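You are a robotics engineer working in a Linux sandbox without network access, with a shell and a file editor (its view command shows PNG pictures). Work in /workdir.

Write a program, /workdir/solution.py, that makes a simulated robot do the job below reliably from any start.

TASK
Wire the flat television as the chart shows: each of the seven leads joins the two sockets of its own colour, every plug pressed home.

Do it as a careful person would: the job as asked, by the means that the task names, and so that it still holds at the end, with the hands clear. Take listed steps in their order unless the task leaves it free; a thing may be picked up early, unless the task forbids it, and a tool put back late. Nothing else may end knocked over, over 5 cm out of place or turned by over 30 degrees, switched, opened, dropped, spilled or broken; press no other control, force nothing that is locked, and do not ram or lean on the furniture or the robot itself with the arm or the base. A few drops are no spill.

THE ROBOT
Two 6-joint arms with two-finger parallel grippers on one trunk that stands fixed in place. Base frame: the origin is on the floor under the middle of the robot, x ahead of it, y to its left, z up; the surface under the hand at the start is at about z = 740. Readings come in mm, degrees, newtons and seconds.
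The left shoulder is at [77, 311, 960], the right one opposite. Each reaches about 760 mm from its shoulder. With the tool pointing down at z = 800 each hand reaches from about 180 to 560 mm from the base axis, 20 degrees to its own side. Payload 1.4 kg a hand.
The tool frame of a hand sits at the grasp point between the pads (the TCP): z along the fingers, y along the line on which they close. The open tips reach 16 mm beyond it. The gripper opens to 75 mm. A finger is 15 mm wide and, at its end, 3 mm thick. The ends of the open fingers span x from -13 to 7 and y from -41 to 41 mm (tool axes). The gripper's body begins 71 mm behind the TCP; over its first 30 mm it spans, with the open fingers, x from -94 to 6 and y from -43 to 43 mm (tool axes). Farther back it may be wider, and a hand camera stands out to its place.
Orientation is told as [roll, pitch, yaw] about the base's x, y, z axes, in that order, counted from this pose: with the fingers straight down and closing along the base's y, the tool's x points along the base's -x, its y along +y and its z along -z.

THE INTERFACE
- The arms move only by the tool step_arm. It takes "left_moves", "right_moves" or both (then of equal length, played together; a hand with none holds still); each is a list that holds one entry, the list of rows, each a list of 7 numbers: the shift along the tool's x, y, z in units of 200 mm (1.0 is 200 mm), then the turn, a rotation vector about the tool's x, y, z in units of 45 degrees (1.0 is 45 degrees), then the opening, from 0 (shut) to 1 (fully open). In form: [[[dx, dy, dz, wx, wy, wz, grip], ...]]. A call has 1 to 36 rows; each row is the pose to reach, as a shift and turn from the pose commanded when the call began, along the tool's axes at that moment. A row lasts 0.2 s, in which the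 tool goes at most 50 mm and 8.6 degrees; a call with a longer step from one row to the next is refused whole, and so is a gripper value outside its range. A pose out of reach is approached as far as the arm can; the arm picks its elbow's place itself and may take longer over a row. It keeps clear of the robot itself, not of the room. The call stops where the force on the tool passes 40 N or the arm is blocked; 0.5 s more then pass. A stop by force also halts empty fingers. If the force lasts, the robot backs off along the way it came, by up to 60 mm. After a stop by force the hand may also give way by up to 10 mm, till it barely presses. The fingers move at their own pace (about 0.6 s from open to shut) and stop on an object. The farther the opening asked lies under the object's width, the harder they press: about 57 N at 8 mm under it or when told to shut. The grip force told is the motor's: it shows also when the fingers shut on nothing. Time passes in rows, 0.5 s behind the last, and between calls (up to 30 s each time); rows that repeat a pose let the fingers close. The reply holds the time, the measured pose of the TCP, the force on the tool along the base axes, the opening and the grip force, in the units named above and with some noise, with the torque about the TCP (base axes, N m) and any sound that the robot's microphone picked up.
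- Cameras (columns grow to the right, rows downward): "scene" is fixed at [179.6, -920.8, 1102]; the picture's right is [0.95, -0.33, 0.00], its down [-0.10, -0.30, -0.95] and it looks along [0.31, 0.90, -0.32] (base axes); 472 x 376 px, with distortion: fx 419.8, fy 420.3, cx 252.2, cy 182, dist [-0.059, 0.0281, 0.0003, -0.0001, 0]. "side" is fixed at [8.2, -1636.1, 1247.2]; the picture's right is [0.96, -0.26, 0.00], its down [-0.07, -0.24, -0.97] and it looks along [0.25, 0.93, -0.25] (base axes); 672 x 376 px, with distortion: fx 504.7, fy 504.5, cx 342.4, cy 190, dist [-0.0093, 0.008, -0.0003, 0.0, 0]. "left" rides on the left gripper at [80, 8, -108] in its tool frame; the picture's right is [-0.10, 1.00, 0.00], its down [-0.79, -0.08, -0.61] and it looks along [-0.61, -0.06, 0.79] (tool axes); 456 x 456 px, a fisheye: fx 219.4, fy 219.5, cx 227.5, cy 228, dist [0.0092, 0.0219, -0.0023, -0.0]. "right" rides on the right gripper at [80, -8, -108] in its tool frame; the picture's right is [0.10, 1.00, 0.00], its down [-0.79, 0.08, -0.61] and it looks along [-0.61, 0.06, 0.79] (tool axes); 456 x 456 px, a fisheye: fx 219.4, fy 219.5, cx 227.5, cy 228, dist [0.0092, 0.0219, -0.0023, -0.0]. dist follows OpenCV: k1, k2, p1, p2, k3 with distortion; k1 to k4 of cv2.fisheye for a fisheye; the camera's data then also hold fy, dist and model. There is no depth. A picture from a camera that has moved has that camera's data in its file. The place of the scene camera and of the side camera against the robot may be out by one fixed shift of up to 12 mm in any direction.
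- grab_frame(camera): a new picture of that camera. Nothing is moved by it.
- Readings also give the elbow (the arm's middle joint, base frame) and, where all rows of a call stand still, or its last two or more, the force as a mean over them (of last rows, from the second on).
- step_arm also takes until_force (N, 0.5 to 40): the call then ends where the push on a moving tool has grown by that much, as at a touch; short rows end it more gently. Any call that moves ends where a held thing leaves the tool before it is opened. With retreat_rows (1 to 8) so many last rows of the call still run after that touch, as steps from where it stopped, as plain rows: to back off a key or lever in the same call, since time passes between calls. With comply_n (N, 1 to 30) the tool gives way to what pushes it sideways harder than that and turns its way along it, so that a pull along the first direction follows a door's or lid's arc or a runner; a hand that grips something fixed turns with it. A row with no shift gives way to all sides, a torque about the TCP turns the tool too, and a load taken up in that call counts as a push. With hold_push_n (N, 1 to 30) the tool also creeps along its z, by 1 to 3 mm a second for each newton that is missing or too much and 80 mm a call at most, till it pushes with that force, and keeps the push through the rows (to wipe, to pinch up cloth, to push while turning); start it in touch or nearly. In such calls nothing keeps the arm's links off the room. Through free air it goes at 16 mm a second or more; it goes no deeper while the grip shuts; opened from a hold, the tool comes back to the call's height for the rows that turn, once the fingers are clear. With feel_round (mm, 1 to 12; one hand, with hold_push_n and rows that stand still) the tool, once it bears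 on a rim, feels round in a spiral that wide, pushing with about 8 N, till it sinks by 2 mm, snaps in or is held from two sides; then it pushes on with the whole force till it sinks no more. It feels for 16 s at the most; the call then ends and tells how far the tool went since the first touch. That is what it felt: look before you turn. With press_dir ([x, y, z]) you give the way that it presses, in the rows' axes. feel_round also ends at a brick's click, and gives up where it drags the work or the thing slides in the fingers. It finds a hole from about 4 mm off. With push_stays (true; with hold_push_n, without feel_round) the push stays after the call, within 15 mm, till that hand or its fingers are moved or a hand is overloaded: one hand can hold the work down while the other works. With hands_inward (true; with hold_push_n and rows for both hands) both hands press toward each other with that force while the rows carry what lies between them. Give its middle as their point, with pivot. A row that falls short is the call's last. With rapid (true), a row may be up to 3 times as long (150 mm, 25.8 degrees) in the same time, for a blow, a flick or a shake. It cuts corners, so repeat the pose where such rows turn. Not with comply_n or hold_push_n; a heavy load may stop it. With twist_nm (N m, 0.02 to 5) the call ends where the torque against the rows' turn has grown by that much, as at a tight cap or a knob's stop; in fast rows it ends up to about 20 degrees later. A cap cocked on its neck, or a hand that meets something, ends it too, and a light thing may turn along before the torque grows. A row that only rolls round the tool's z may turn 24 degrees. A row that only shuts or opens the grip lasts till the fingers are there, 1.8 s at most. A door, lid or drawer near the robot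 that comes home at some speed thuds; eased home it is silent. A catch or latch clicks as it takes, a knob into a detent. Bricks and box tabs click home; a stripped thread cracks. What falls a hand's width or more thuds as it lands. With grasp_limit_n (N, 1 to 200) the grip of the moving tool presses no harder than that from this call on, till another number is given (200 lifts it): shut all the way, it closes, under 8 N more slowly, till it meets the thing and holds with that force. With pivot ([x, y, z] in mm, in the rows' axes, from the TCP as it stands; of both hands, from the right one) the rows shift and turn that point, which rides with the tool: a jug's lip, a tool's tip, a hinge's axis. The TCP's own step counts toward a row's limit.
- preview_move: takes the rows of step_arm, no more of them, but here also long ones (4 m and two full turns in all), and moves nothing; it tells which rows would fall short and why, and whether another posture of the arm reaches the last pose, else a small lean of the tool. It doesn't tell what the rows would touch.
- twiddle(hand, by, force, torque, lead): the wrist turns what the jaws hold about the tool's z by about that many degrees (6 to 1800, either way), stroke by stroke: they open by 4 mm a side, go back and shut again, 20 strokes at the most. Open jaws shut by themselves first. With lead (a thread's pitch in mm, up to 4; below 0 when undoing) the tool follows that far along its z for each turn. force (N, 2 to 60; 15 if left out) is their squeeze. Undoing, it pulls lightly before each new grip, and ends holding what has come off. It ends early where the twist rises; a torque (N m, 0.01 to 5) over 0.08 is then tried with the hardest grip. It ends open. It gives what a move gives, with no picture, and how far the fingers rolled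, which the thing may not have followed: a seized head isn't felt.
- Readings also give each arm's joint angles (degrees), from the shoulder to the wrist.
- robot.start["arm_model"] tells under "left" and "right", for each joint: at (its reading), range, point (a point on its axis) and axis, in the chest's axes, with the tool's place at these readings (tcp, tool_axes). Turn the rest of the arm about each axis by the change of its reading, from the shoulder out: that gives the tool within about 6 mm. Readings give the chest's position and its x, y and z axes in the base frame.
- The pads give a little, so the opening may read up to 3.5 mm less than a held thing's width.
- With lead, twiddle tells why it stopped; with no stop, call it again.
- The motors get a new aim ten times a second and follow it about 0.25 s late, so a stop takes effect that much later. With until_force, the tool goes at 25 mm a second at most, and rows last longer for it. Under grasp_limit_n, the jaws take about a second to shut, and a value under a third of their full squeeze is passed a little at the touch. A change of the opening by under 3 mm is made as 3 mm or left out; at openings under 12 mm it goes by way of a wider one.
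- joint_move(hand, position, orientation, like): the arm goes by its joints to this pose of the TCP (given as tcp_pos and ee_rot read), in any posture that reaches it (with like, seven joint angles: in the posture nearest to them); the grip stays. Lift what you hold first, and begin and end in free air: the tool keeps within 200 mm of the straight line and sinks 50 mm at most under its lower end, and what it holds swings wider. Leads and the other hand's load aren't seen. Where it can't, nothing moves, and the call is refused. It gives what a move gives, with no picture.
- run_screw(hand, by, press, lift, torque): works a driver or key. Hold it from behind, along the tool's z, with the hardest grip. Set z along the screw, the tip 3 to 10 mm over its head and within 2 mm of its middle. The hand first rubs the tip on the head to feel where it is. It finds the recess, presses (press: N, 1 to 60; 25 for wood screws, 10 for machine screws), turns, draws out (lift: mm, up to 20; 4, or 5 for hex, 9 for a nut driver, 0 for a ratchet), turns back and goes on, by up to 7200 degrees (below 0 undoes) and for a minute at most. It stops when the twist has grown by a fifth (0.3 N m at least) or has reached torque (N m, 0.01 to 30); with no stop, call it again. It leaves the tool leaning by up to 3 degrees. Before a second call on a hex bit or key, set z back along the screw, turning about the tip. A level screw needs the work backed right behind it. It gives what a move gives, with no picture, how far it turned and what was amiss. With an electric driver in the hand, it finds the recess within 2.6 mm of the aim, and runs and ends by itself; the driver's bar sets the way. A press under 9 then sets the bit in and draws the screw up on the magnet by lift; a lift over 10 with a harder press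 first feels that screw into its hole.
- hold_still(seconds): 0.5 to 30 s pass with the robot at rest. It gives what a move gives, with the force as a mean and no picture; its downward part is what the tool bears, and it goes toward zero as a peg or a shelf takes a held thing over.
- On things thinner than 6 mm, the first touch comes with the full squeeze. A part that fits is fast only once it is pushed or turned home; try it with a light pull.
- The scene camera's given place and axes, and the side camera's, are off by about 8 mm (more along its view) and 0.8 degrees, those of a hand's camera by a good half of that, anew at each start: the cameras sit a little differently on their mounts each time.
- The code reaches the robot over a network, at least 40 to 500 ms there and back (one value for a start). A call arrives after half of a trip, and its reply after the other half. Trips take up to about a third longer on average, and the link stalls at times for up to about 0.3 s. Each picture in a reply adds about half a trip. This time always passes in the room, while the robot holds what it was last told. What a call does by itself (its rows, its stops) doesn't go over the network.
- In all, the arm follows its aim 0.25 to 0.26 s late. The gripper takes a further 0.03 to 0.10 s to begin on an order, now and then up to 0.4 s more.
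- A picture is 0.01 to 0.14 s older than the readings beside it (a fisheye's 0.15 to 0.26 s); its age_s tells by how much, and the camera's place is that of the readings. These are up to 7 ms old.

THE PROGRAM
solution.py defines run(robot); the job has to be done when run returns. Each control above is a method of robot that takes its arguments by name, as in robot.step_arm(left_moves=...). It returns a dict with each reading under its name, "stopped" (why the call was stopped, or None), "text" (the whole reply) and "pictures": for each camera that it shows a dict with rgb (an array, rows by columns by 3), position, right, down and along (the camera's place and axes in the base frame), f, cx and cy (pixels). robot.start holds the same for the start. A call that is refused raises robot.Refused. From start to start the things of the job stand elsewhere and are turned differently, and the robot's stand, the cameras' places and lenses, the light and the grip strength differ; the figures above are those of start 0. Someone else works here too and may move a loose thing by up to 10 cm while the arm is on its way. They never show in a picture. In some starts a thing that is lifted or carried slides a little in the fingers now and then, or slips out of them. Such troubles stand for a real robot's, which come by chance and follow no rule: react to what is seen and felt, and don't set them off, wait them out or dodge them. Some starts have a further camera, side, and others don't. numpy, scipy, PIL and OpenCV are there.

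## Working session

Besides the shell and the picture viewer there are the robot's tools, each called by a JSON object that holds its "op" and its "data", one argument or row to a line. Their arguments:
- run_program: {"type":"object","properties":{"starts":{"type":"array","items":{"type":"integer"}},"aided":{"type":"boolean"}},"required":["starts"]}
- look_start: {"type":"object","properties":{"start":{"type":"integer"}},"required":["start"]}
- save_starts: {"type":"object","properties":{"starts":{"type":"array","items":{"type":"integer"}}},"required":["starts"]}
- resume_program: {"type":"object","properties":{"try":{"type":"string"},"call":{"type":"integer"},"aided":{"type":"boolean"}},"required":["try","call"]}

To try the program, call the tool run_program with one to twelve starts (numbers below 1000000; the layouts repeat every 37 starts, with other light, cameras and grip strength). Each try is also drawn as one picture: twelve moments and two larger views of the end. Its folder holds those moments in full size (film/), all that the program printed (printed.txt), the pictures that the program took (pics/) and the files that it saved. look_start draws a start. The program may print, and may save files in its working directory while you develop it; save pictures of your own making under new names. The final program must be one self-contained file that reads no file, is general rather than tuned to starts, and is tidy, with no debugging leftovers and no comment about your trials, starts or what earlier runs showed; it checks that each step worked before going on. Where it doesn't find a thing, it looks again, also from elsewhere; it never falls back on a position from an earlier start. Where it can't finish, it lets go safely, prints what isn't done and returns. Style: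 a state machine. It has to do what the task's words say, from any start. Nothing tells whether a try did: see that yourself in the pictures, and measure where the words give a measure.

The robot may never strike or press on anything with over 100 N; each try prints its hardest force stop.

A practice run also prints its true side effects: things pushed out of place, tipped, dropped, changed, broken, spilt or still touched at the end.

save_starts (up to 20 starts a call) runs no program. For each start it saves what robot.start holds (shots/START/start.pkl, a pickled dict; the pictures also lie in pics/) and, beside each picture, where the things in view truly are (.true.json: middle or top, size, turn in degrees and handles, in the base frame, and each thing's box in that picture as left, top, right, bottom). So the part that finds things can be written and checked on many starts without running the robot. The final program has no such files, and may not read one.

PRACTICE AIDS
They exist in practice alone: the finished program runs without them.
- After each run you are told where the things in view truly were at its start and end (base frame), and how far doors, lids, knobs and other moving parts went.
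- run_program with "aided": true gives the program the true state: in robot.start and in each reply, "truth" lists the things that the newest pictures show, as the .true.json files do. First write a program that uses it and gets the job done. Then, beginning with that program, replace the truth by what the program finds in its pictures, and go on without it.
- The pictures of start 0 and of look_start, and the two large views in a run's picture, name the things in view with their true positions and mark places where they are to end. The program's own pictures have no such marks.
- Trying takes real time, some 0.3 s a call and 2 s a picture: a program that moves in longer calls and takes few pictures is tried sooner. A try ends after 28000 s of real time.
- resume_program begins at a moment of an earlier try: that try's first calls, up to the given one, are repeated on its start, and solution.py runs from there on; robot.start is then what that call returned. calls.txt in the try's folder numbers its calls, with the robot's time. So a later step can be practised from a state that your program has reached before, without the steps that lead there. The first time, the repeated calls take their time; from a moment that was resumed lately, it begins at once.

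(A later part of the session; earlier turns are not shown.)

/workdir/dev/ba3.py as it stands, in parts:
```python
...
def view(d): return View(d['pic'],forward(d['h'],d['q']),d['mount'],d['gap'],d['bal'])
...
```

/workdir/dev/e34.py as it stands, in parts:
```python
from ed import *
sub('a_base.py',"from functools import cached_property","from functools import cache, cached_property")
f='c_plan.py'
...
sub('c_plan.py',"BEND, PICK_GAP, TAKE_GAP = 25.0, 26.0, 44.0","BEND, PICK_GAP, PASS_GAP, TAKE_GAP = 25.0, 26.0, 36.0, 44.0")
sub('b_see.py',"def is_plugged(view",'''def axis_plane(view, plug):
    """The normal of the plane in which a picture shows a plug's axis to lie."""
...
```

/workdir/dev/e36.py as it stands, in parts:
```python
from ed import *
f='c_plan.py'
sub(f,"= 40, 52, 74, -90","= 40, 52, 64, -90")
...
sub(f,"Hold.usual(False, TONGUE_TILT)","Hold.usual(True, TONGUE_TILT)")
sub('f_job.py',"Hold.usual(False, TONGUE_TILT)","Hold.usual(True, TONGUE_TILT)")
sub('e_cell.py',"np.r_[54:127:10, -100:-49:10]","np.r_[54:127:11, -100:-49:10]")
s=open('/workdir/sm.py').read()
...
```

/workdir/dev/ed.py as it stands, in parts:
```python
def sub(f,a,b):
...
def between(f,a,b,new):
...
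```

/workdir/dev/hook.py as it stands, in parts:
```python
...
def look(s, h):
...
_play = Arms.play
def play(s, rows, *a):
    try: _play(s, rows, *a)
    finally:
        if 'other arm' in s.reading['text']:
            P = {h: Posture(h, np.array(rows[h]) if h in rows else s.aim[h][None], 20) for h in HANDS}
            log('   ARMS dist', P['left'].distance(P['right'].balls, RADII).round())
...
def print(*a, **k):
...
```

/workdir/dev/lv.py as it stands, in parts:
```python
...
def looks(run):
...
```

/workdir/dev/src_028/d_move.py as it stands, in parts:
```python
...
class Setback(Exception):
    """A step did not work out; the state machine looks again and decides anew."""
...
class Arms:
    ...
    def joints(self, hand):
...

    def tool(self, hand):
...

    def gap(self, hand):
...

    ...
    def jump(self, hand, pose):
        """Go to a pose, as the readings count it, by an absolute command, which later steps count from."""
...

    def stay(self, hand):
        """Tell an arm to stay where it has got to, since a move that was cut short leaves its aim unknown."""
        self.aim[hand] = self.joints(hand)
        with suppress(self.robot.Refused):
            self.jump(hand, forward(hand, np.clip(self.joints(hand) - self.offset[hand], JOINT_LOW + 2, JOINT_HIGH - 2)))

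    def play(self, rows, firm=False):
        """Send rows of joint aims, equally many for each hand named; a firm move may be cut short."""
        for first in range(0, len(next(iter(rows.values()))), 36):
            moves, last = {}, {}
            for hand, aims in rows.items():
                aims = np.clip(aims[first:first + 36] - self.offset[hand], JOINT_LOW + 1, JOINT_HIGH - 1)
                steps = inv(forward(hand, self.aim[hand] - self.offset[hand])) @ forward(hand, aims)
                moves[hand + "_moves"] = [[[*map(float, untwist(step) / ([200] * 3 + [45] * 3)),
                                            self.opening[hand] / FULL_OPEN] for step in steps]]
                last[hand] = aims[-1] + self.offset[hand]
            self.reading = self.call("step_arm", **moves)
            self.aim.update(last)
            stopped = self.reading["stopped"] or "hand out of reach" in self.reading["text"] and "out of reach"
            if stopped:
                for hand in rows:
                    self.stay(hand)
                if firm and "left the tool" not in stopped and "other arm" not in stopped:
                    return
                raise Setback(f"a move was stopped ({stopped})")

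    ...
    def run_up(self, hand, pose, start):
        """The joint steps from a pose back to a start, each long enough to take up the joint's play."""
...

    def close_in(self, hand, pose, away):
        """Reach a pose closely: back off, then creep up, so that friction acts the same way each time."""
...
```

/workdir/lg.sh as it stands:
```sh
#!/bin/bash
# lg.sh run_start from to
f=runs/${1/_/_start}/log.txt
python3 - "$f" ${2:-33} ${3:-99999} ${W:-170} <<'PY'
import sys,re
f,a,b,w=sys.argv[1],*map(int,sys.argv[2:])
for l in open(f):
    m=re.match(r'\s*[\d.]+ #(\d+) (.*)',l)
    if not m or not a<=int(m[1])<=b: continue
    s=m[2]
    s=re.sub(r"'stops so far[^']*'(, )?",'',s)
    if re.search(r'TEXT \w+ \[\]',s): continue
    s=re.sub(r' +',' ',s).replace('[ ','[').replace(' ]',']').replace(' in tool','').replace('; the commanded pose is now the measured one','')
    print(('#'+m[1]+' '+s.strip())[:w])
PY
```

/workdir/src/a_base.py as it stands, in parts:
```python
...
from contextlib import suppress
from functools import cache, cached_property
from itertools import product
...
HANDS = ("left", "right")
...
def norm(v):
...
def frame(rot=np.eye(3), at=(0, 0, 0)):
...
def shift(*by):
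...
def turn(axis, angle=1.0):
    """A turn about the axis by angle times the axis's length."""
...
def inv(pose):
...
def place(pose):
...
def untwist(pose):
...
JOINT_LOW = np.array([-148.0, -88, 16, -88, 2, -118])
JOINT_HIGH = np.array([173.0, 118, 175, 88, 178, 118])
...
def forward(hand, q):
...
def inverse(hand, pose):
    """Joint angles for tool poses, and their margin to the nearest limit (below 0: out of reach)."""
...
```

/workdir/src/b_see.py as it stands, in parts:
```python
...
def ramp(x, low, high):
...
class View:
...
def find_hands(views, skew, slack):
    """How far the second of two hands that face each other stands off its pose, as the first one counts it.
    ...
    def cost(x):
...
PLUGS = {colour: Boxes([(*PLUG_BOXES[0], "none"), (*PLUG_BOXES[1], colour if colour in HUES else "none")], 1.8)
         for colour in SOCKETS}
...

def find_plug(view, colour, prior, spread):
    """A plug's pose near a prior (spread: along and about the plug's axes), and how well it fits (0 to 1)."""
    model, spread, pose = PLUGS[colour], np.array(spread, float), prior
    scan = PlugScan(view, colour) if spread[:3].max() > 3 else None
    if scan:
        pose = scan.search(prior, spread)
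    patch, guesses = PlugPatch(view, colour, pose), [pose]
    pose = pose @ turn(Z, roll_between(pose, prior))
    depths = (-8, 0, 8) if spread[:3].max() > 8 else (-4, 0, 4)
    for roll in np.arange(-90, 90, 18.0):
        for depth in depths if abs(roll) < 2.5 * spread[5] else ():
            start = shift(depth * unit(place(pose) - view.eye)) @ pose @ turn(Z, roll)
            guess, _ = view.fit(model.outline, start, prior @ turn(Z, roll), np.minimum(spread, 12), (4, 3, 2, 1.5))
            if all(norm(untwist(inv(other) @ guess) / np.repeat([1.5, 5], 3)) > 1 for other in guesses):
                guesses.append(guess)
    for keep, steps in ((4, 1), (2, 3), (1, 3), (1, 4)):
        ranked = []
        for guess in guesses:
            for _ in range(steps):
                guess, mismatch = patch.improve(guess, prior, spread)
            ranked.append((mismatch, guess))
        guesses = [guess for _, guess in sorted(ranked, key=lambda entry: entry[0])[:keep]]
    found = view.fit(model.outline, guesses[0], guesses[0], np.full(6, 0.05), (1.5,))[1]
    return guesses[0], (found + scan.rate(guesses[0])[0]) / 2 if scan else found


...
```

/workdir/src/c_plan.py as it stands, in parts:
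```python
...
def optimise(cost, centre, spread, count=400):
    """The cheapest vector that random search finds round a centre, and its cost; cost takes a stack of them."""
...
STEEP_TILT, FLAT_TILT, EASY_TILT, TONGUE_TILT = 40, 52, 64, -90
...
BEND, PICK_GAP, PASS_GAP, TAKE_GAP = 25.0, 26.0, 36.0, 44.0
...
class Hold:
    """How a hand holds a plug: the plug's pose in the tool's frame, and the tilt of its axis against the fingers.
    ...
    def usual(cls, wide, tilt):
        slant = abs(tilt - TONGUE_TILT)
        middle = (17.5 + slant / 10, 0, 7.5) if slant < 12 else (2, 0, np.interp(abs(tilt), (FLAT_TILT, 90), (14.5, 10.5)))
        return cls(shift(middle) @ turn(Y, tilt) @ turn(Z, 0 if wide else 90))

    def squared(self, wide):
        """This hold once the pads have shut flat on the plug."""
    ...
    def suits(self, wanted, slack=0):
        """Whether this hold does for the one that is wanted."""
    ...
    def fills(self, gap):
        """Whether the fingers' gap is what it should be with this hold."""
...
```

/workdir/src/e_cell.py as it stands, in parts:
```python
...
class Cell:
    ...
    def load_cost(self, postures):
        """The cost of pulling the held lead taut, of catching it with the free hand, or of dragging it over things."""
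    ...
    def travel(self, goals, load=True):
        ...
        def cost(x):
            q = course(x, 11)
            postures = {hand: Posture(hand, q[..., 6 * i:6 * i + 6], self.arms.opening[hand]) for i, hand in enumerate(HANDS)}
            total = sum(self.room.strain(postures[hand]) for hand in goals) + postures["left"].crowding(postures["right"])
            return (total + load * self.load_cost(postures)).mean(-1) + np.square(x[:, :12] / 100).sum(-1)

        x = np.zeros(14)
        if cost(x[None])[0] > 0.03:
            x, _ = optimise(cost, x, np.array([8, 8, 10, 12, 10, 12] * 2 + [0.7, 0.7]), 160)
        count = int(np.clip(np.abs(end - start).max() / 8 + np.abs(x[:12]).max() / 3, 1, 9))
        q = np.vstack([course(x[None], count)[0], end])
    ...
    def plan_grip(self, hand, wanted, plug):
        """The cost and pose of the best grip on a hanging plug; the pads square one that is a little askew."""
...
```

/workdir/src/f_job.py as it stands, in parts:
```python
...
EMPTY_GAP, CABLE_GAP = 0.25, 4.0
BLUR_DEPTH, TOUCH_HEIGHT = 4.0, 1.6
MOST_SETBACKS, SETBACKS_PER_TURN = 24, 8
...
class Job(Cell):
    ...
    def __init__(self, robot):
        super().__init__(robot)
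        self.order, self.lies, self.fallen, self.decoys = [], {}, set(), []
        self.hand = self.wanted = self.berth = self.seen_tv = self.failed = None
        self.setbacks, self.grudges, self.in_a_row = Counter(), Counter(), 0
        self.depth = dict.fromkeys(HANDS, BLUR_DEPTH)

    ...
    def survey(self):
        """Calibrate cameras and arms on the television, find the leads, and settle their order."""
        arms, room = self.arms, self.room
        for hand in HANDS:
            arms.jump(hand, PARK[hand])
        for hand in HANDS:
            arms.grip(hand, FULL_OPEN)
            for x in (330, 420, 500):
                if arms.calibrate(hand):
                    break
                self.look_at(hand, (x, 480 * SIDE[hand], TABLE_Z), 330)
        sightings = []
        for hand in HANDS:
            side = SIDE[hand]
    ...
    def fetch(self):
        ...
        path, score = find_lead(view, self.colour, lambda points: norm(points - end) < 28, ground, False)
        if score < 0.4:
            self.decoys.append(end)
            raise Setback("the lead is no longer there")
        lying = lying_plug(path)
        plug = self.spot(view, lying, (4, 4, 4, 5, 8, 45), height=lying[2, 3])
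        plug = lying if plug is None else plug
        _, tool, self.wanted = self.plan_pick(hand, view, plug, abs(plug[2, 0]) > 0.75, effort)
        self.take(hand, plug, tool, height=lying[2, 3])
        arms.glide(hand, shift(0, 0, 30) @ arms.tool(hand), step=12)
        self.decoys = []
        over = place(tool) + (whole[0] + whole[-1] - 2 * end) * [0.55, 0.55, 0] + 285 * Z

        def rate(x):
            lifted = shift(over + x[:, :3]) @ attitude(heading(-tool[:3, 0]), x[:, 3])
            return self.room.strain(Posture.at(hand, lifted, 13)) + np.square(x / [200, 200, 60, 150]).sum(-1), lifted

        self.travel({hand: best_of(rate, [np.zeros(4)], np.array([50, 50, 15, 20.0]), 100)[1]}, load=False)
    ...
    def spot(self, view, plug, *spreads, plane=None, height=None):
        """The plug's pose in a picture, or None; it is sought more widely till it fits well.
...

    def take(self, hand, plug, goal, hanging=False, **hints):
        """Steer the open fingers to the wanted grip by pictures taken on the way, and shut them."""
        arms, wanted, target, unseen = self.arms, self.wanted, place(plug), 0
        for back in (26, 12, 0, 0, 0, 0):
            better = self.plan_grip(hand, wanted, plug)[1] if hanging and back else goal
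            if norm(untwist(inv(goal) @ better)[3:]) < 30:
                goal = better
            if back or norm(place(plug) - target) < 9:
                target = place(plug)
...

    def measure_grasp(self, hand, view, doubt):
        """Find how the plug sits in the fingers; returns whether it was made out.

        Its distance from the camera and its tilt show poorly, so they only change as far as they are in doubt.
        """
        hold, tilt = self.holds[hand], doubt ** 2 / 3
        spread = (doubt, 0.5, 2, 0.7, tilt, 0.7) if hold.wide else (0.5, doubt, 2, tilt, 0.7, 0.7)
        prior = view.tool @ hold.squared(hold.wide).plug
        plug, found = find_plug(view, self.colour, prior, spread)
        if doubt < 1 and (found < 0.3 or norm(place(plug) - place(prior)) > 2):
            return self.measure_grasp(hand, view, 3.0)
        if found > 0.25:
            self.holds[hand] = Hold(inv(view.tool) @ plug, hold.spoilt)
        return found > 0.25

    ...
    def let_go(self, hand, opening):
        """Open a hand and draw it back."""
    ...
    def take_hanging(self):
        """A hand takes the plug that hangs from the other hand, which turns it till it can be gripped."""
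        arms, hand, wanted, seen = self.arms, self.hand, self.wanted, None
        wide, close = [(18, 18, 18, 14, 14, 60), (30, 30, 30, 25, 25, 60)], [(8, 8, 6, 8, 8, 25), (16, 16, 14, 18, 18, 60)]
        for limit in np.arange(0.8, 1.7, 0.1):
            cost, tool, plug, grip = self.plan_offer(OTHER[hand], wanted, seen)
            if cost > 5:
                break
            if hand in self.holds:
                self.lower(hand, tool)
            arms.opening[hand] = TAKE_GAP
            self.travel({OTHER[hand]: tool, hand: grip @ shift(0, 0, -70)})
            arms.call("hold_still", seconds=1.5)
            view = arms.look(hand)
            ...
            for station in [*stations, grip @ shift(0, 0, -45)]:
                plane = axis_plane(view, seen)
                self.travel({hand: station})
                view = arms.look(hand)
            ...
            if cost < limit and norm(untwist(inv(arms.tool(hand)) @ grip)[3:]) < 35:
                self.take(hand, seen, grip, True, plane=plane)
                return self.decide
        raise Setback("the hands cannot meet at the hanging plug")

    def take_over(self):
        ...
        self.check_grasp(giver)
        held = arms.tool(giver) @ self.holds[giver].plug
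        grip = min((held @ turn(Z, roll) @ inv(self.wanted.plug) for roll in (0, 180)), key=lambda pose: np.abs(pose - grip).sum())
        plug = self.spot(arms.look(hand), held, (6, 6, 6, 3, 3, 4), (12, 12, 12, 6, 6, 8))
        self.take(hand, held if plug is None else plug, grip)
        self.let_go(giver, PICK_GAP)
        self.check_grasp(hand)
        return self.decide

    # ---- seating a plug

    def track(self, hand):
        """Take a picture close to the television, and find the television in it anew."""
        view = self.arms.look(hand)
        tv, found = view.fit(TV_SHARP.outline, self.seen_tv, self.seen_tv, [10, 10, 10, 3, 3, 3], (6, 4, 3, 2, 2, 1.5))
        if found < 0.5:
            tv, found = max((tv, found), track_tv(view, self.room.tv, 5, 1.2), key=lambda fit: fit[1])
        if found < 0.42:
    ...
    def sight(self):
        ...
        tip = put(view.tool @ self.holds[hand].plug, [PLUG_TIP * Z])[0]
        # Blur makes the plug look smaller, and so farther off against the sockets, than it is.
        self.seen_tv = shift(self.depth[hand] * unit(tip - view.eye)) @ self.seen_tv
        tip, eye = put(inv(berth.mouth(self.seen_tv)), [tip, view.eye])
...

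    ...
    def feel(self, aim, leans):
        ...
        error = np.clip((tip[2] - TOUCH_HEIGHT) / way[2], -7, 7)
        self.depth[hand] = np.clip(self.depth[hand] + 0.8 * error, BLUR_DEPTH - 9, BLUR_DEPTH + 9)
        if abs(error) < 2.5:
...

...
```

```bash
cd /workdir/dev && python - <<'E'
from ed import *
sub('b_see.py','''def find_plug(view, colour, prior, spread):
    """A plug's pose near a prior (spread: along and about the plug's axes), and how well it fits (0 to 1)."""
    model, spread, pose = PLUGS[colour], np.array(spread, float), prior
''','''def receded(view, plug, sign=1):
    """Blur makes a plug look smaller, and so farther off: where it seems to be, or with sign -1, where it then is."""
    way = place(plug) - view.eye
    return frame(plug[:3, :3], view.eye + way / (1 - sign * norm(way) / 4700))


def find_plug(view, colour, prior, spread):
    """A plug's pose near a prior (spread: along and about the plug's axes), and how well it fits (0 to 1)."""
    model, spread = PLUGS[colour], np.array(spread, float)
    pose = prior = receded(view, prior)
''')
sub('b_see.py','''    return guesses[0], (found + scan''','''    return receded(view, guesses[0], -1), (found + scan''')
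sub('c_plan.py','''        middle = (17.5 + slant / 10, 0, 7.5) if slant < 12 else (2, 0, np.interp(abs(tilt), (FLAT_TILT, 90), (14.5, 10.5)))
''','''        steepness = ramp(abs(tilt), 90, FLAT_TILT)
        middle = (17 + slant / 10, 0, 7.5) if slant < 12 else (2 + 1.5 * steepness, 0, 10.5 + 2 * steepness)
''')
sub('f_job.py','''BLUR_DEPTH, TOUCH_HEIGHT = 4.0, 1.6''','TOUCH_HEIGHT = 1.6')
sub('f_job.py','dict.fromkeys(HANDS, BLUR_DEPTH)','dict.fromkeys(HANDS, 0.0)')
sub('f_job.py','''        # Blur makes the plug look smaller, and so farther off against the sockets, than it is.
''','')
sub('f_job.py','BLUR_DEPTH - 9, BLUR_DEPTH + 9','-9, 9')
sub('f_job.py','''        self.take(hand, plug, tool, height=lying[2, 3])
''','''        self.take(hand, plug, tool, lambda plug, _: self.spot(arms.look(hand), plug, (5, 5, 4, 2, 2, 4), height=lying[2, 3]))
''')
between('f_job.py','    def take(self, hand','    def measure_grasp(','''    def take(self, hand, plug, goal, see, hanging=False):
        """Steer the open fingers to the wanted grip, and shut them; see(plug, back) looks for the plug on the way."""
        arms, wanted, target, unseen = self.arms, self.wanted, place(plug), 0
        for back in (26, 12, 0, 0, 0, 0):
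            better = self.plan_grip(hand, wanted, plug)[1] if hanging and back else goal
            if norm(untwist(inv(goal) @ better)[3:]) < 30:
                goal = better
            if back or norm(place(plug) - target) < 9:
                target = place(plug)
            elif hanging:
                # The gripper's body has met the cable; laid flatter, it stands back from it.
                goal = goal @ turn(Y, -3)
            goal = frame(goal[:3, :3], target) @ shift(-place(wanted.plug))
            if inverse(hand, goal)[1] < 2:
                raise Setback("the plug is out of reach")
            arms.close_in(hand, goal @ shift(0, 0, -back), arms.run_up(hand, goal, goal @ shift(0, 0, -16)))
            seen = see(plug, back)
            plug, unseen = (plug, unseen + 1) if seen is None else (seen, unseen)
            miss = norm(place(inv(arms.tool(hand)) @ plug - wanted.plug) / [2, 3, 2.5])
            if not back and miss < 1.2:
                break
        if miss > 3.5 or unseen > 2 and hanging:
            raise Setback("the fingers do not get round the plug")
        hold = Hold(inv(arms.tool(hand)) @ plug)
        arms.grip(hand, 0)
        if not (self.holds or wanted.fills(arms.gap(hand))):
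            wanted = Hold.usual(not wanted.wide, round(wanted.tilt))
        if not wanted.fills(arms.gap(hand)):
            self.let_go(hand, TAKE_GAP if hanging else PICK_GAP)
            raise Setback("the plug is not well between the fingers")
        self.holds[hand] = hold.squared(wanted.wide)

''')
sub('f_job.py','''                self.take(hand, seen, grip, True, plane=plane)
                return self.decide
''','''                self.take(hand, seen, grip, partial(see, plane), hanging=True)
                if self.measure_grasp(hand, arms.look(hand), 1.0) and self.holds[hand].suits(wanted):
                    return self.decide
                self.let_go(hand, TAKE_GAP)
                raise Setback("the plug sits badly in the fingers")
''')
sub('f_job.py','''        for limit in np.arange(0.8, 1.7, 0.1):
''','''
        def see(plane, plug, back):
            return self.spot(arms.look(hand), plug, (6, 6, 5, 3, 3, 12 + back / 2), (12, 12, 9, 9, 9, 30), plane=plane)

        for limit in np.arange(0.8, 1.7, 0.1):
''')
between('f_job.py','''        held = arms.tool(giver) @ self.holds[giver].plug
''','''        self.let_go(giver, PICK_GAP)''','''        held = arms.tool(giver) @ self.holds[giver].plug
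        grip = min((held @ turn(Z, roll) @ inv(self.wanted.plug) for roll in (0, 180)), key=lambda pose: np.abs(pose - grip).sum())

        def see(plug, back):
            """Hands that grip the same two faces see the plug; crosswise, a finger hides it, and they look at each other."""
            slack = 3 + back / 20
            if self.wanted.wide == self.holds[giver].wide:
                return self.spot(arms.look(hand), plug, (slack + 1,) * 3 + (2, 2, 3))
            views = arms.look(hand), arms.look(giver)
            held = views[1].tool @ self.holds[giver].plug
            skew, fit = find_hands(views, place(plug - held), slack)
            return shift(skew) @ held if fit > 0.9 else None

        plug = see(held, 55)
        self.take(hand, held if plug is None else plug, grip, see)
''')
sub('a_base.py','import cache, cached_property','import cache, cached_property, partial')
between('d_move.py','    def stay(self, hand):','    def play(','''    def pin(self, hand, q):
        """Aim an arm anew at joint angles close to its own, since a move that was cut short leaves the aims unknown."""
        self.aim[hand] = self.joints(hand)
        with suppress(self.robot.Refused):
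            self.jump(hand, forward(hand, np.clip(q - self.offset[hand], JOINT_LOW + 2, JOINT_HIGH - 2)))

''')
sub('d_move.py','''                for hand in rows:
                    self.stay(hand)
''','''                for hand in HANDS:
                    self.pin(hand, self.joints(hand) if hand in rows else self.aim[hand])
''')
sub('e_cell.py','''            return (total + load * self.load_cost(postures)).mean(-1) + np.square(x[:, :12] / 100).sum(-1)

        x = np.zeros(14)
        if cost(x[None])[0] > 0.03:
            x, _ = optimise(cost, x, np.array([8, 8, 10, 12, 10, 12] * 2 + [0.7, 0.7]), 160)
''','''            total += load * self.load_cost(postures)
            return total.mean(-1) + 0.15 * total.max(-1) + np.square(x[:, :12] / 100).sum(-1)

        x, spread = np.zeros(14), np.array([8, 8, 10, 12, 10, 12] * 2 + [0.7, 0.7])
        for enough, width, count in ((0.04, 1, 160), (0.45, 2, 400), (0.7, 2.5, 400)):
            if cost(x[None])[0] > enough:
                x, _ = optimise(cost, x, width * spread, count)
''')
E
grep -n "take\b\|\.take\|stay\|find_plug" hook.py | cut -c1-200; cd ..; f(){ W=130 ./lg.sh $1 $2 $3 | grep -v "gripcost\|opt " | sed 's/ err.*$//' | cut -c1-110; }; f 030_14 841 869;  f 030_1 1011 1049
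```

```text
27:_fp = find_plug
28:def find_plug(view, colour, prior, spread):
51:        if state: STATE[0] = name; log(name.upper(), s.colour, s.hand, round(s.wanted.tilt) if s.wanted and name[:4] == 'take' else '', s.berth.name if s.berth and name != 'recover' else '', {h: (r
#841 plug l 0.75 [17.8 -0. 7.] -91 0 d [3.5 -0. 2.5 -0.8 -0.8 -0.2]
#841 plug l 0.81 [16.6 -0.1 9.] -94 2 d [5.5 -0.1 3.8 -1.3 -3.4 2.2]
#841 TAKE_HANGING yellow right 52 ('right', ('yellow', 1), 90, False) {'left': (-94, 10, 'w')}
#841 offer 0.58 [342. 85. 1143.] [-47. 35. -112.]
#844 plug r 0.61 [-11. 27.2 83.1] 74 -47 d [-5.5 -24.8 -17.4 -8.8 -25. -78.2]
#844 plug r 0.79 [-1.8 24.6 65.] 82 51 d [-21.4 -12.5 -21.2 -27.8 -14.8 18.2]
#844 offer 0.96 [453. 253. 1107.] [-22. 32. -128.]
#847 plug r 0.82 [-17.1 -9.6 87.3] 60 -52 d [-1. 14.6 -16.4 4.9 -8.8 6.8]
#847 offer 0.69 [434. 253. 1076.] [-50. 37. -166.]
#850 plug r 0.82 [-3.6 -2.5 73.9] 57 -68 d [-1.9 -5.2 -17.5 3.9 -8.8 20.4]
#850 offer 0.56 [389. 272. 1066.] [-55. 41. -180.]
#853 plug r 0.73 [5.1 2.5 81.7] 53 -76 d [5.8 -6.5 -1.8 1.5 -6.6 13.2]
#853 offer 0.69 [416. 295. 1057.] [-59. 49. 171.]
#856 plug r 0.79 [-21.3 11.7 65.4] 61 -40 d [8. -14.4 -14. 5.2 -10.9 20.3]
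#856 offer 0.61 [419. 282. 1066.] [-62. 63. 168.]
#859 plug r 0.78 [-18.2 6. 75.4] 69 -30 d [10.8 -6.8 -11.5 8.2 -17.7 29.]
#859 offer 0.74 [387. 261. 1041.] [-64. 76. 168.]
#862 plug r 0.69 [6.1 23.7 73.1] 64 -3 d [7.8 -22. -2.9 5.3 -10.5 28.5]
#862 offer 0.93 [332. 114. 1108.] [-85. 72. -115.]
#865 plug r 0.77 [3.9 31.2 117.7] 108 -85 d [23.2 27.2 22.8 56.2 19.7 17.3]
#865 offer 0.81 [380. 51. 1152.] [-51. 42. -128.]
#868 plug r 0.65 [-15. -0.9 92.] 59 8 d [-15. -2.6 1.7 -7.8 6.4 37.]
#868 SETBACK the hands cannot meet at the hanging plug
#868 RECOVER yellow right {'left': (-94, 10, 'w')}
#869 TAKE_HANGING yellow right 52 ('right', ('yellow', 1), 90, False) {'left': (-94, 10, 'w')}
#869 offer 0.43 [331. -8. 1098.] [-51. 40. -117.]
#1011 plug r 0.17 [-3.5 1.8 20.6] -88 0 d [5.9 1.8 5.5 0.4 0.5 0.1]
#1011 plug r 0.58 [1. 0.8 14.2] -72 0 d [-0.4 0.8 0.8 0.4 16.3 -0.1]
#1011 TAKE_HANGING white left 64 ('left', ('white', 1), -90, False) {'right': (-72, -5, 'w')}
#1011 offer 0.36 [339. -73. 1179.] [26. 48. -4.]
#1014 plug l 0.30 [-8.8 -35.9 89.5] 54 86 d [-31. 10.1 -0.9 -8.9 -2.9 -3.2]
#1014 plug l 0.17 [-14.3 -38.3 102.3] 52 85 d [-33.3 23.9 0.1 -11.1 -3.2 -4.3]
#1016 plug l 0.47 [5.8 -48.2 81.8] 74 -82 d [-11. -5.8 8.4 10.6 5.2 57.]
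#1016 plug l 0.47 [5.6 -48.4 82.4] 74 -82 d [-11.6 -5.5 8.6 10.7 5.5 56.7]
#1018 plug l 0.11 [-26.3 38.2 85.5] 52 -38 d [19.5 16.7 -15.8 -6.8 9.1 3.9]
#1018 plug l 0.14 [-5.7 15.8 34.8] 63 13 d [-36. -2.9 -20.2 -15.8 -4.4 55.]
#1020 plug l 0.24 [-15.5 -18. 68.3] 45 -86 d [-15.7 15.7 -10.4 -17.8 1.8 3.1]
#1020 plug l 0.42 [-54. -27.3 126.8] 64 75 d [-24.2 85.4 -17.7 1.3 2.6 -16.1]
#1020 offer 0.94 [457. -2. 1172.] [24. 58. 15.]
#1023 plug l 0.14 [11.1 21.6 105.5] 62 -76 d [25.9 -8.9 21.3 -0.7 0.9 -45.3]
#1023 plug l 0.14 [11.9 21.4 102.6] 62 -77 d [23.3 -10.4 20.7 -1. 1.1 -45.9]
#1025 plug l 0.19 [8.3 37.9 74.5] 74 8 d [-3.3 2. 7.1 -13.1 -8.7 -11.]
#1025 plug l 0.39 [61.8 51. 88.8] 73 -33 d [-18.4 -6.1 61.5 -4.8 -11.7 -52.1]
#1025 SETBACK the hanging plug is not to be seen
#1025 RECOVER white left {'right': (-72, -5, 'w')}
#1026 TAKE_HANGING white left 64 ('left', ('white', 1), -90, False) {'right': (-72, -5, 'w')}
#1026 offer 0.36 [328. -9. 1164.] [94. 63. 3.]
#1029 plug l 0.38 [-39. -1.6 68.7] 54 -52 d [-6.6 1.8 -40.4 -13.8 -12.1 -84.4]
#1029 plug l 0.33 [-79.6 1.9 126.3] 9 -80 d [-64.7 40.7 -50.3 -54.9 -14.5 58.9]
#1031 plug l 0.17 [-15.5 33. 86.8] 77 -24 d [-10.4 16.1 -7. 11.3 12. -102.]
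#1031 plug l 0.21 [68.3 28.5 105.1] 56 4 d [-11.2 -6. 76. -16.3 -6.9 105.5]
#1031 SETBACK the hanging plug is not to be seen
#1031 RECOVER white left {'right': (-72, -5, 'w')}
#1032 TAKE_HANGING white left 64 ('left', ('white', 1), -90, False) {'right': (-72, -5, 'w')}
#1032 offer 0.43 [355. 112. 1170.] [53. 57. 11.]
#1035 plug l 0.36 [-3.6 -35.5 85.8] 69 87 d [-21. -31.2 1. 6.5 3.3 57.6]
#1035 plug l 0.47 [-56.7 -18.2 63.8] 57 -58 d [-16.9 -13.8 -56.2 -5.7 -0.3 92.]
#1035 offer 0.20 [321. 95. 1148.] [81. 56. 10.]
#1038 plug l 0.34 [-7.1 -1.7 68.1] 74 -63 d [-4. -14. -3. 12.5 2.7 26.5]
#1038 plug l 0.33 [-7. -1.7 68.] 75 -63 d [-4. -14.1 -3. 12.8 2.6 26.6]
#1040 plug l 0.42 [8.1 42.3 54.6] 62 -26 d [-10.4 -16.5 -5.4 13.2 11.2 14.2]
#1040 plug l 0.42 [7.2 42.9 56.9] 75 -28 d [-8.3 -15.4 -5.2 17.9 -1.7 13.6]
#1042 plug l 0.26 [-18.9 -10. 66.7] 59 -65 d [-6.6 19.9 -8.9 -8.2 -11.5 8.3]
#1042 plug l 0.27 [-21. -10.8 70.5] 53 -65 d [-6.1 24.3 -9.1 -14.4 -10. 9.4]
#1044 plug l 0.26 [0.2 0.8 51.9] 70 -49 d [4.7 11.8 2.2 3.5 -5.8 28.9]
#1044 plug l 0.31 [10.5 5.1 31.8] 75 -67 d [4.2 -11.3 2.7 7.6 -10.8 9.9]
#1046 plug l 0.12 [3.9 -2.8 49.2] 63 90 d [1.8 21.7 11.2 -2.1 -13.3 -11.9]
#1046 plug l 0.25 [15.3 3.2 26.8] 70 62 d [2.6 -4.2 11.5 6.3 0.3 -39.9]
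#1048 plug l 0.23 [6.3 5.1 16.] 70 -50 d [5.4 -1.3 4.9 4.1 -4.5 27.5]
#1048 plug l 0.34 [12. 8.2 4.6] 69 -69 d [5.8 -14.4 5.1 2.1 -9. 8.5]
#1048 SETBACK the fingers do not get round the plug
#1048 RECOVER white left {'right': (-72, -5, 'w')}
#1049 TAKE_HANGING white left 64 ('left', ('white', 1), -90, False) {'right': (-72, -5, 'w')}
#1049 offer 0.37 [360. -60. 1174.] [43. 52. -5.]
```

```bash
cd /workdir && R=110 S=264 N=5 python dev/lv.py 030_1:1014,1016,1023,1029,1031,1038,1040,1044,1048 030_2:761,770,1008 030_14:844,850,859
```

```text
(no output)
```

View /workdir/v/a.png

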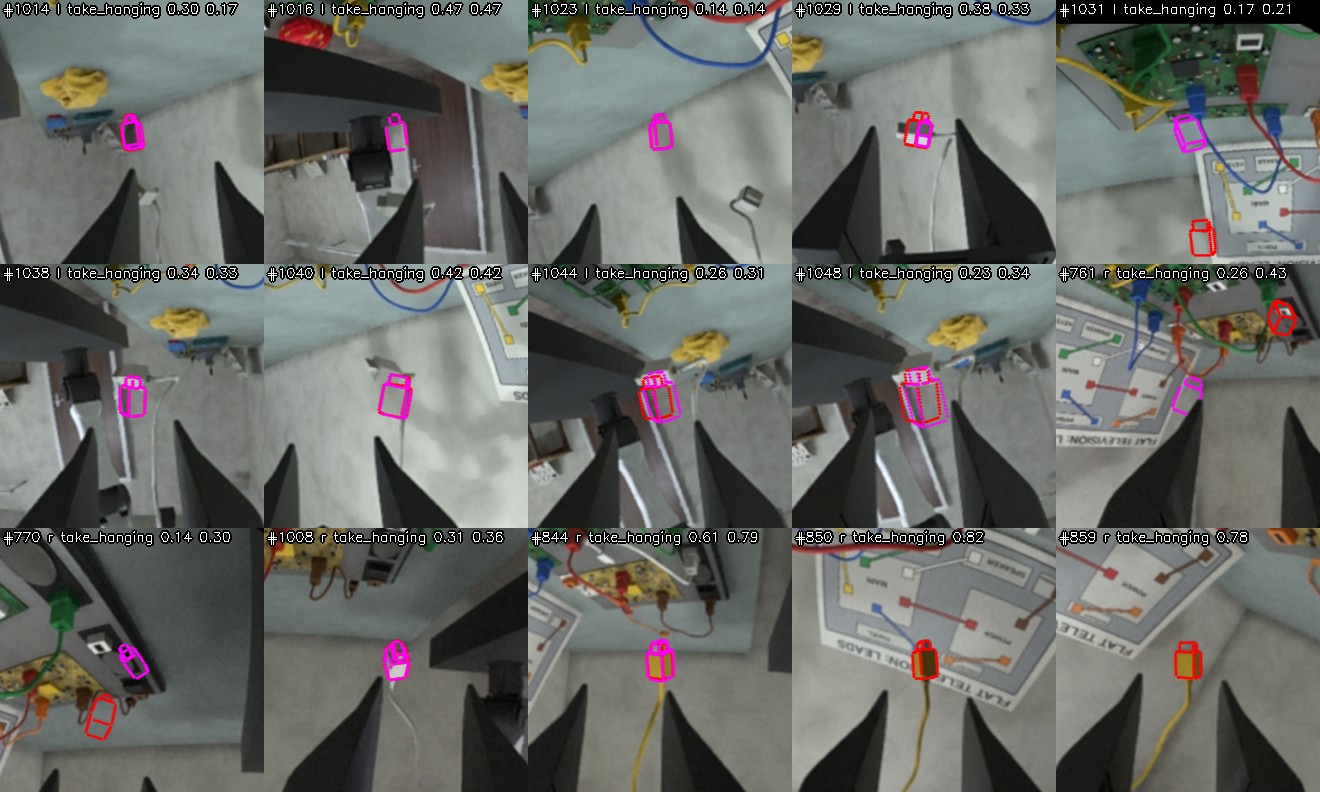

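```bash
cd /workdir && grep -n "gripcost" dev/hook.py | cut -c1-420; W=170 ./lg.sh 030_14 841 953 | grep "gripcost\|offer" | cut -c1-120 | head -40
```

```text
77:wrap(Job, 'plan_grip', lambda s, r, *a: log('  gripcost %.2f' % r[0]))
#841 offer 0.58 [342. 85. 1143.] [-47. 35. -112.]
#844 gripcost 16.81
#844 offer 0.96 [453. 253. 1107.] [-22. 32. -128.]
#847 gripcost 1554.22
#847 offer 0.69 [434. 253. 1076.] [-50. 37. -166.]
#850 gripcost 315.82
#850 offer 0.56 [389. 272. 1066.] [-55. 41. -180.]
#853 gripcost 7.71
#853 offer 0.69 [416. 295. 1057.] [-59. 49. 171.]
#856 gripcost 177.32
#856 offer 0.61 [419. 282. 1066.] [-62. 63. 168.]
#859 gripcost 1032.92
#859 offer 0.74 [387. 261. 1041.] [-64. 76. 168.]
#862 gripcost 459.10
#862 offer 0.93 [332. 114. 1108.] [-85. 72. -115.]
#865 gripcost 13.28
#865 offer 0.81 [380. 51. 1152.] [-51. 42. -128.]
#868 gripcost 8.00
#869 offer 0.43 [331. -8. 1098.] [-51. 40. -117.]
#872 gripcost 8.71
#872 offer 1.29 [445. -35. 1116.] [-32. 46. -95.]
#875 gripcost 10.91
#875 offer 1.02 [382. 1. 1121.] [-57. 36. -129.]
#878 gripcost 8.21
#878 offer 1.09 [421. 25. 1105.] [-58. 30. -136.]
#881 gripcost 13.06
#881 offer 1.12 [422. 37. 1091.] [-74. 34. -156.]
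#884 gripcost 22.60
#884 offer 1.16 [421. 80. 1089.] [-82. 42. -172.]
#887 gripcost 64.76
#887 offer 0.95 [427. 51. 1061.] [-98. 62. 169.]
#890 gripcost 3.90
#890 offer 1.42 [405. -8. 1069.] [-103. 58. 176.]
#893 gripcost 10.22
#893 offer 1.32 [342. -72. 1113.] [-115. 79. -148.]
#896 gripcost 13.03
#897 offer 0.55 [304. 153. 1098.] [-33. 42. -116.]
#900 gripcost 19.47
#900 offer 1.06 [356. 200. 1138.] [-31. 36. -130.]
#903 gripcost 618.98
```

```bash
cd /workdir/dev && cat > tt.py <<'E'
from lv import *
rows=[]
for d in sorted(glob.glob(f'/workdir/runs/{sys.argv[1]}_start*')):
    run=os.path.basename(d)
    for r in looks(run):
        P=[f for f in r['fits'] if f[0]=='plug' and f[5]>.5]
        if not P or not r['truth'] or r['state']!='take_hanging' or r['gap']<30: continue
        f=max(P,key=lambda f:f[5]); T=[t for t in r['truth'] if t['name'].startswith(f[1]+' plug')]
        if not T: continue
        p=place(f[4]); t=min(T,key=lambda t:norm(t['centre']-p))
        if norm(t['centre']-p)>30: continue
        rows.append((run[9:],r['n'],round(np.degrees(np.arccos(-f[4][2,2]))),t.get('tilt')))
print([r[1:] for r in rows if r[0]=='14' and 840<r[1]<1000])
x=np.array([(r[2],180-r[3] if r[3]>90 else r[3]) for r in rows if r[3] is not None]); print(len(x),np.percentile(x[:,1],[25,50,75,90,97]),np.percentile(x[:,0]-x[:,1],[5,25,50,75,95]))
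E
python tt.py 030
```

```text
[(844, 31, 32), (847, 30, 32), (850, 31, 33), (853, 32, 33), (856, 31, 31), (859, 31, 32), (862, 29, 33), (865, 31, 31), (868, 24, 31), (872, 31, 32), (875, 31, 31), (878, 31, 32), (881, 31, 32), (884, 31, 32), (887, 31, 31), (890, 22, 32), (893, 31, 31), (896, 32, 31), (900, 31, 33), (903, 31, 31), (906, 31, 31), (909, 31, 31), (912, 29, 31), (918, 33, 33), (921, 31, 32), (924, 29, 31), (928, 28, 31), (931, 30, 32), (934, 31, 31), (937, 30, 31), (940, 31, 32), (943, 31, 31), (946, 31, 31), (949, 32, 32), (952, 30, 31)]
745 [ 4.  5. 31. 36. 52.] [-3.  -1.   0.   1.   2.8]
```

```bash
cd /workdir && ls && wc -l src/* && cat build.sh && cat src/a_base.py
```

```text
__pycache__
build.sh
dev
lg.sh
pics
runs
shots
sm.py
solution.py
src
start0
up.py
v
   143 src/a_base.py
   661 src/b_see.py
   350 src/c_plan.py
   154 src/d_move.py
   234 src/e_cell.py
   593 src/f_job.py
     4 src/z_run.py
  2139 total
#!/bin/bash
cd /workdir; cat src/[a-w]_*.py > dev/lib.py
if [ -z "$1" ]; then cat dev/lib.py src/z_run.py > solution.py; else cat dev/lib.py dev/hook.py $1 > solution.py; fi
python -m py_compile solution.py; python -m pyflakes solution.py 2>/dev/null | head
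"""Wire the flat television: seven leads, each between the two sockets of its colour.

One hand (the helper) lifts a lead by its cable.  The other (the inserter) takes the
hanging plug and seats it, then takes the second plug from the helper and seats that.
Lengths are in mm, angles in degrees, forces in N; poses are 4x4 matrices.
"""
from collections import Counter
from contextlib import suppress
from functools import cache, cached_property, partial
from itertools import product

import cv2
import numpy as np
from scipy import ndimage
from scipy.optimize import least_squares
from scipy.spatial.transform import Rotation

HANDS = ("left", "right")
OTHER = {"left": "right", "right": "left"}
SIDE = {"left": 1, "right": -1}
X, Y, Z = np.eye(3)
TABLE_Z = 740.0


# ---------------------------------------------------------------- geometry

def norm(v):
    return np.linalg.norm(v, axis=-1)


def unit(v):
    return v / np.maximum(norm(v), 1e-9)[..., None]


def frame(rot=np.eye(3), at=(0, 0, 0)):
    rot, at = np.asarray(rot, float), np.asarray(at, float)
    pose = np.zeros(np.broadcast_shapes(rot.shape[:-2], at.shape[:-1]) + (4, 4))
    pose[..., :3, :3], pose[..., :3, 3], pose[..., 3, 3] = rot, at, 1
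    return pose


def shift(*by):
    return frame(at=by[0] if len(by) == 1 else np.stack(np.broadcast_arrays(*by), -1))


def turn(axis, angle=1.0):
    """A turn about the axis by angle times the axis's length."""
    vec = np.asarray(axis, float) * np.asarray(angle, float)[..., None]
    rot = Rotation.from_rotvec(vec.reshape(-1, 3), degrees=True).as_matrix()
    return frame(rot.reshape(vec.shape[:-1] + (3, 3)))


def inv(pose):
    rot = np.swapaxes(pose[..., :3, :3], -1, -2)
    return frame(rot, -(rot @ pose[..., :3, 3:])[..., 0])


def place(pose):
    return pose[..., :3, 3]


def put(pose, points):
    """Points (n, 3) carried by one pose or by a stack of poses."""
    return np.asarray(points, float) @ np.swapaxes(pose[..., :3, :3], -1, -2) + pose[..., None, :3, 3]


def twist(x):
    """The pose of a six-vector: a shift, then a rotation vector."""
    x = np.asarray(x, float)
    return shift(x[..., :3]) @ turn(x[..., 3:])


def untwist(pose):
    return np.r_[place(pose), Rotation.from_matrix(pose[:3, :3]).as_rotvec(degrees=True)]


def heading(vector):
    return np.degrees(np.arctan2(vector[..., 1], vector[..., 0]))


DOWN = turn(Y, 180)


def attitude(yaw, pitch, roll=0.0):
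    """The tool turned from fingers-down; a positive pitch lowers its camera."""
    return turn(Z, yaw) @ turn(Y, -np.asarray(pitch)) @ DOWN @ turn(Z, roll)


def attitude_angles(tool):
    yaw, tilt, roll = Rotation.from_matrix(tool[:3, :3]).as_euler("ZYZ", degrees=True)
    return yaw, 180 - tilt, roll


# ---------------------------------------------------------------- the arms

JOINT_LOW = np.array([-148.0, -88, 16, -88, 2, -118])
JOINT_HIGH = np.array([173.0, 118, 175, 88, 178, 118])
UPPER_ARM, FOREARM, ELBOW_OFFSET = 264.0, 252.24, 13.76


def joint_frames(hand, q):
    """Each joint's frame and axis, and the tool's pose, at these joint angles."""
    s = -SIDE[hand]
    q = np.asarray(q, float) - [0, 0, 90, 0, 90, 0]
    links = (((60, -300 * s, 960), s * Z), ((20, 0, 0), Y), ((0, 0, 264), Y),
             ((245, 0, 60), Y), ((74, 0, 0), -s * Z), ((0, 0, 0), s * X))
    pose, joints = np.eye(4), []
    for i, (offset, axis) in enumerate(links):
        pose = pose @ shift(offset) @ turn(axis, q[..., i])
        joints.append((place(pose), pose[..., :3, :3] @ axis))
    return joints, pose @ shift(166.3, 0, -44) @ turn(Y, 90)


def forward(hand, q):
    return joint_frames(hand, q)[1]


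def inverse(hand, pose):
    """Joint angles for tool poses, and their margin to the nearest limit (below 0: out of reach)."""
    s = -SIDE[hand]
    wrist = put(pose, [[-44, 0, -166.3]])[..., 0, :] - [60, -300 * s, 960]
    azimuth = heading(wrist)
    local = turn(Z, -azimuth) @ pose
    swing = np.degrees(np.arcsin(np.clip(local[..., 1, 2], -1, 1)))
    dip = np.arctan2(-local[..., 2, 2], local[..., 0, 2])
    out = norm(wrist[..., :2]) - 20 - 74 * np.cos(dip)
    up = wrist[..., 2] + 74 * np.sin(dip)
    k = (out ** 2 + up ** 2 - UPPER_ARM ** 2 - FOREARM ** 2) / (2 * UPPER_ARM * FOREARM)
    bend = np.arccos(np.clip(k, -1, 1))
    shoulder = np.degrees(np.arctan2(out, up) - np.arctan2(FOREARM * np.sin(bend), UPPER_ARM + FOREARM * np.cos(bend)))
    elbow = np.degrees(bend) + ELBOW_OFFSET
    rest = turn(Z, -swing) @ turn(Y, -np.degrees(dip)) @ local
    roll = np.degrees(np.arctan2(rest[..., 2, 1], rest[..., 1, 1]))
    q = np.stack([s * azimuth, shoulder, elbow, np.degrees(dip) - shoulder - elbow + 90, 90 - s * swing, s * roll], -1)
    margin = np.minimum(q - JOINT_LOW, JOINT_HIGH - q).min(-1)
    return q, margin - 100 * np.maximum(np.abs(k) - 1, 0)


def jacobian(hand, q, point):
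    """Speed of a point on the tool (m) and the tool's turn, for each radian of each joint."""
    return np.array([np.r_[np.cross(axis, point - at) / 1000, axis] for at, axis in joint_frames(hand, q)[0]]).T
```

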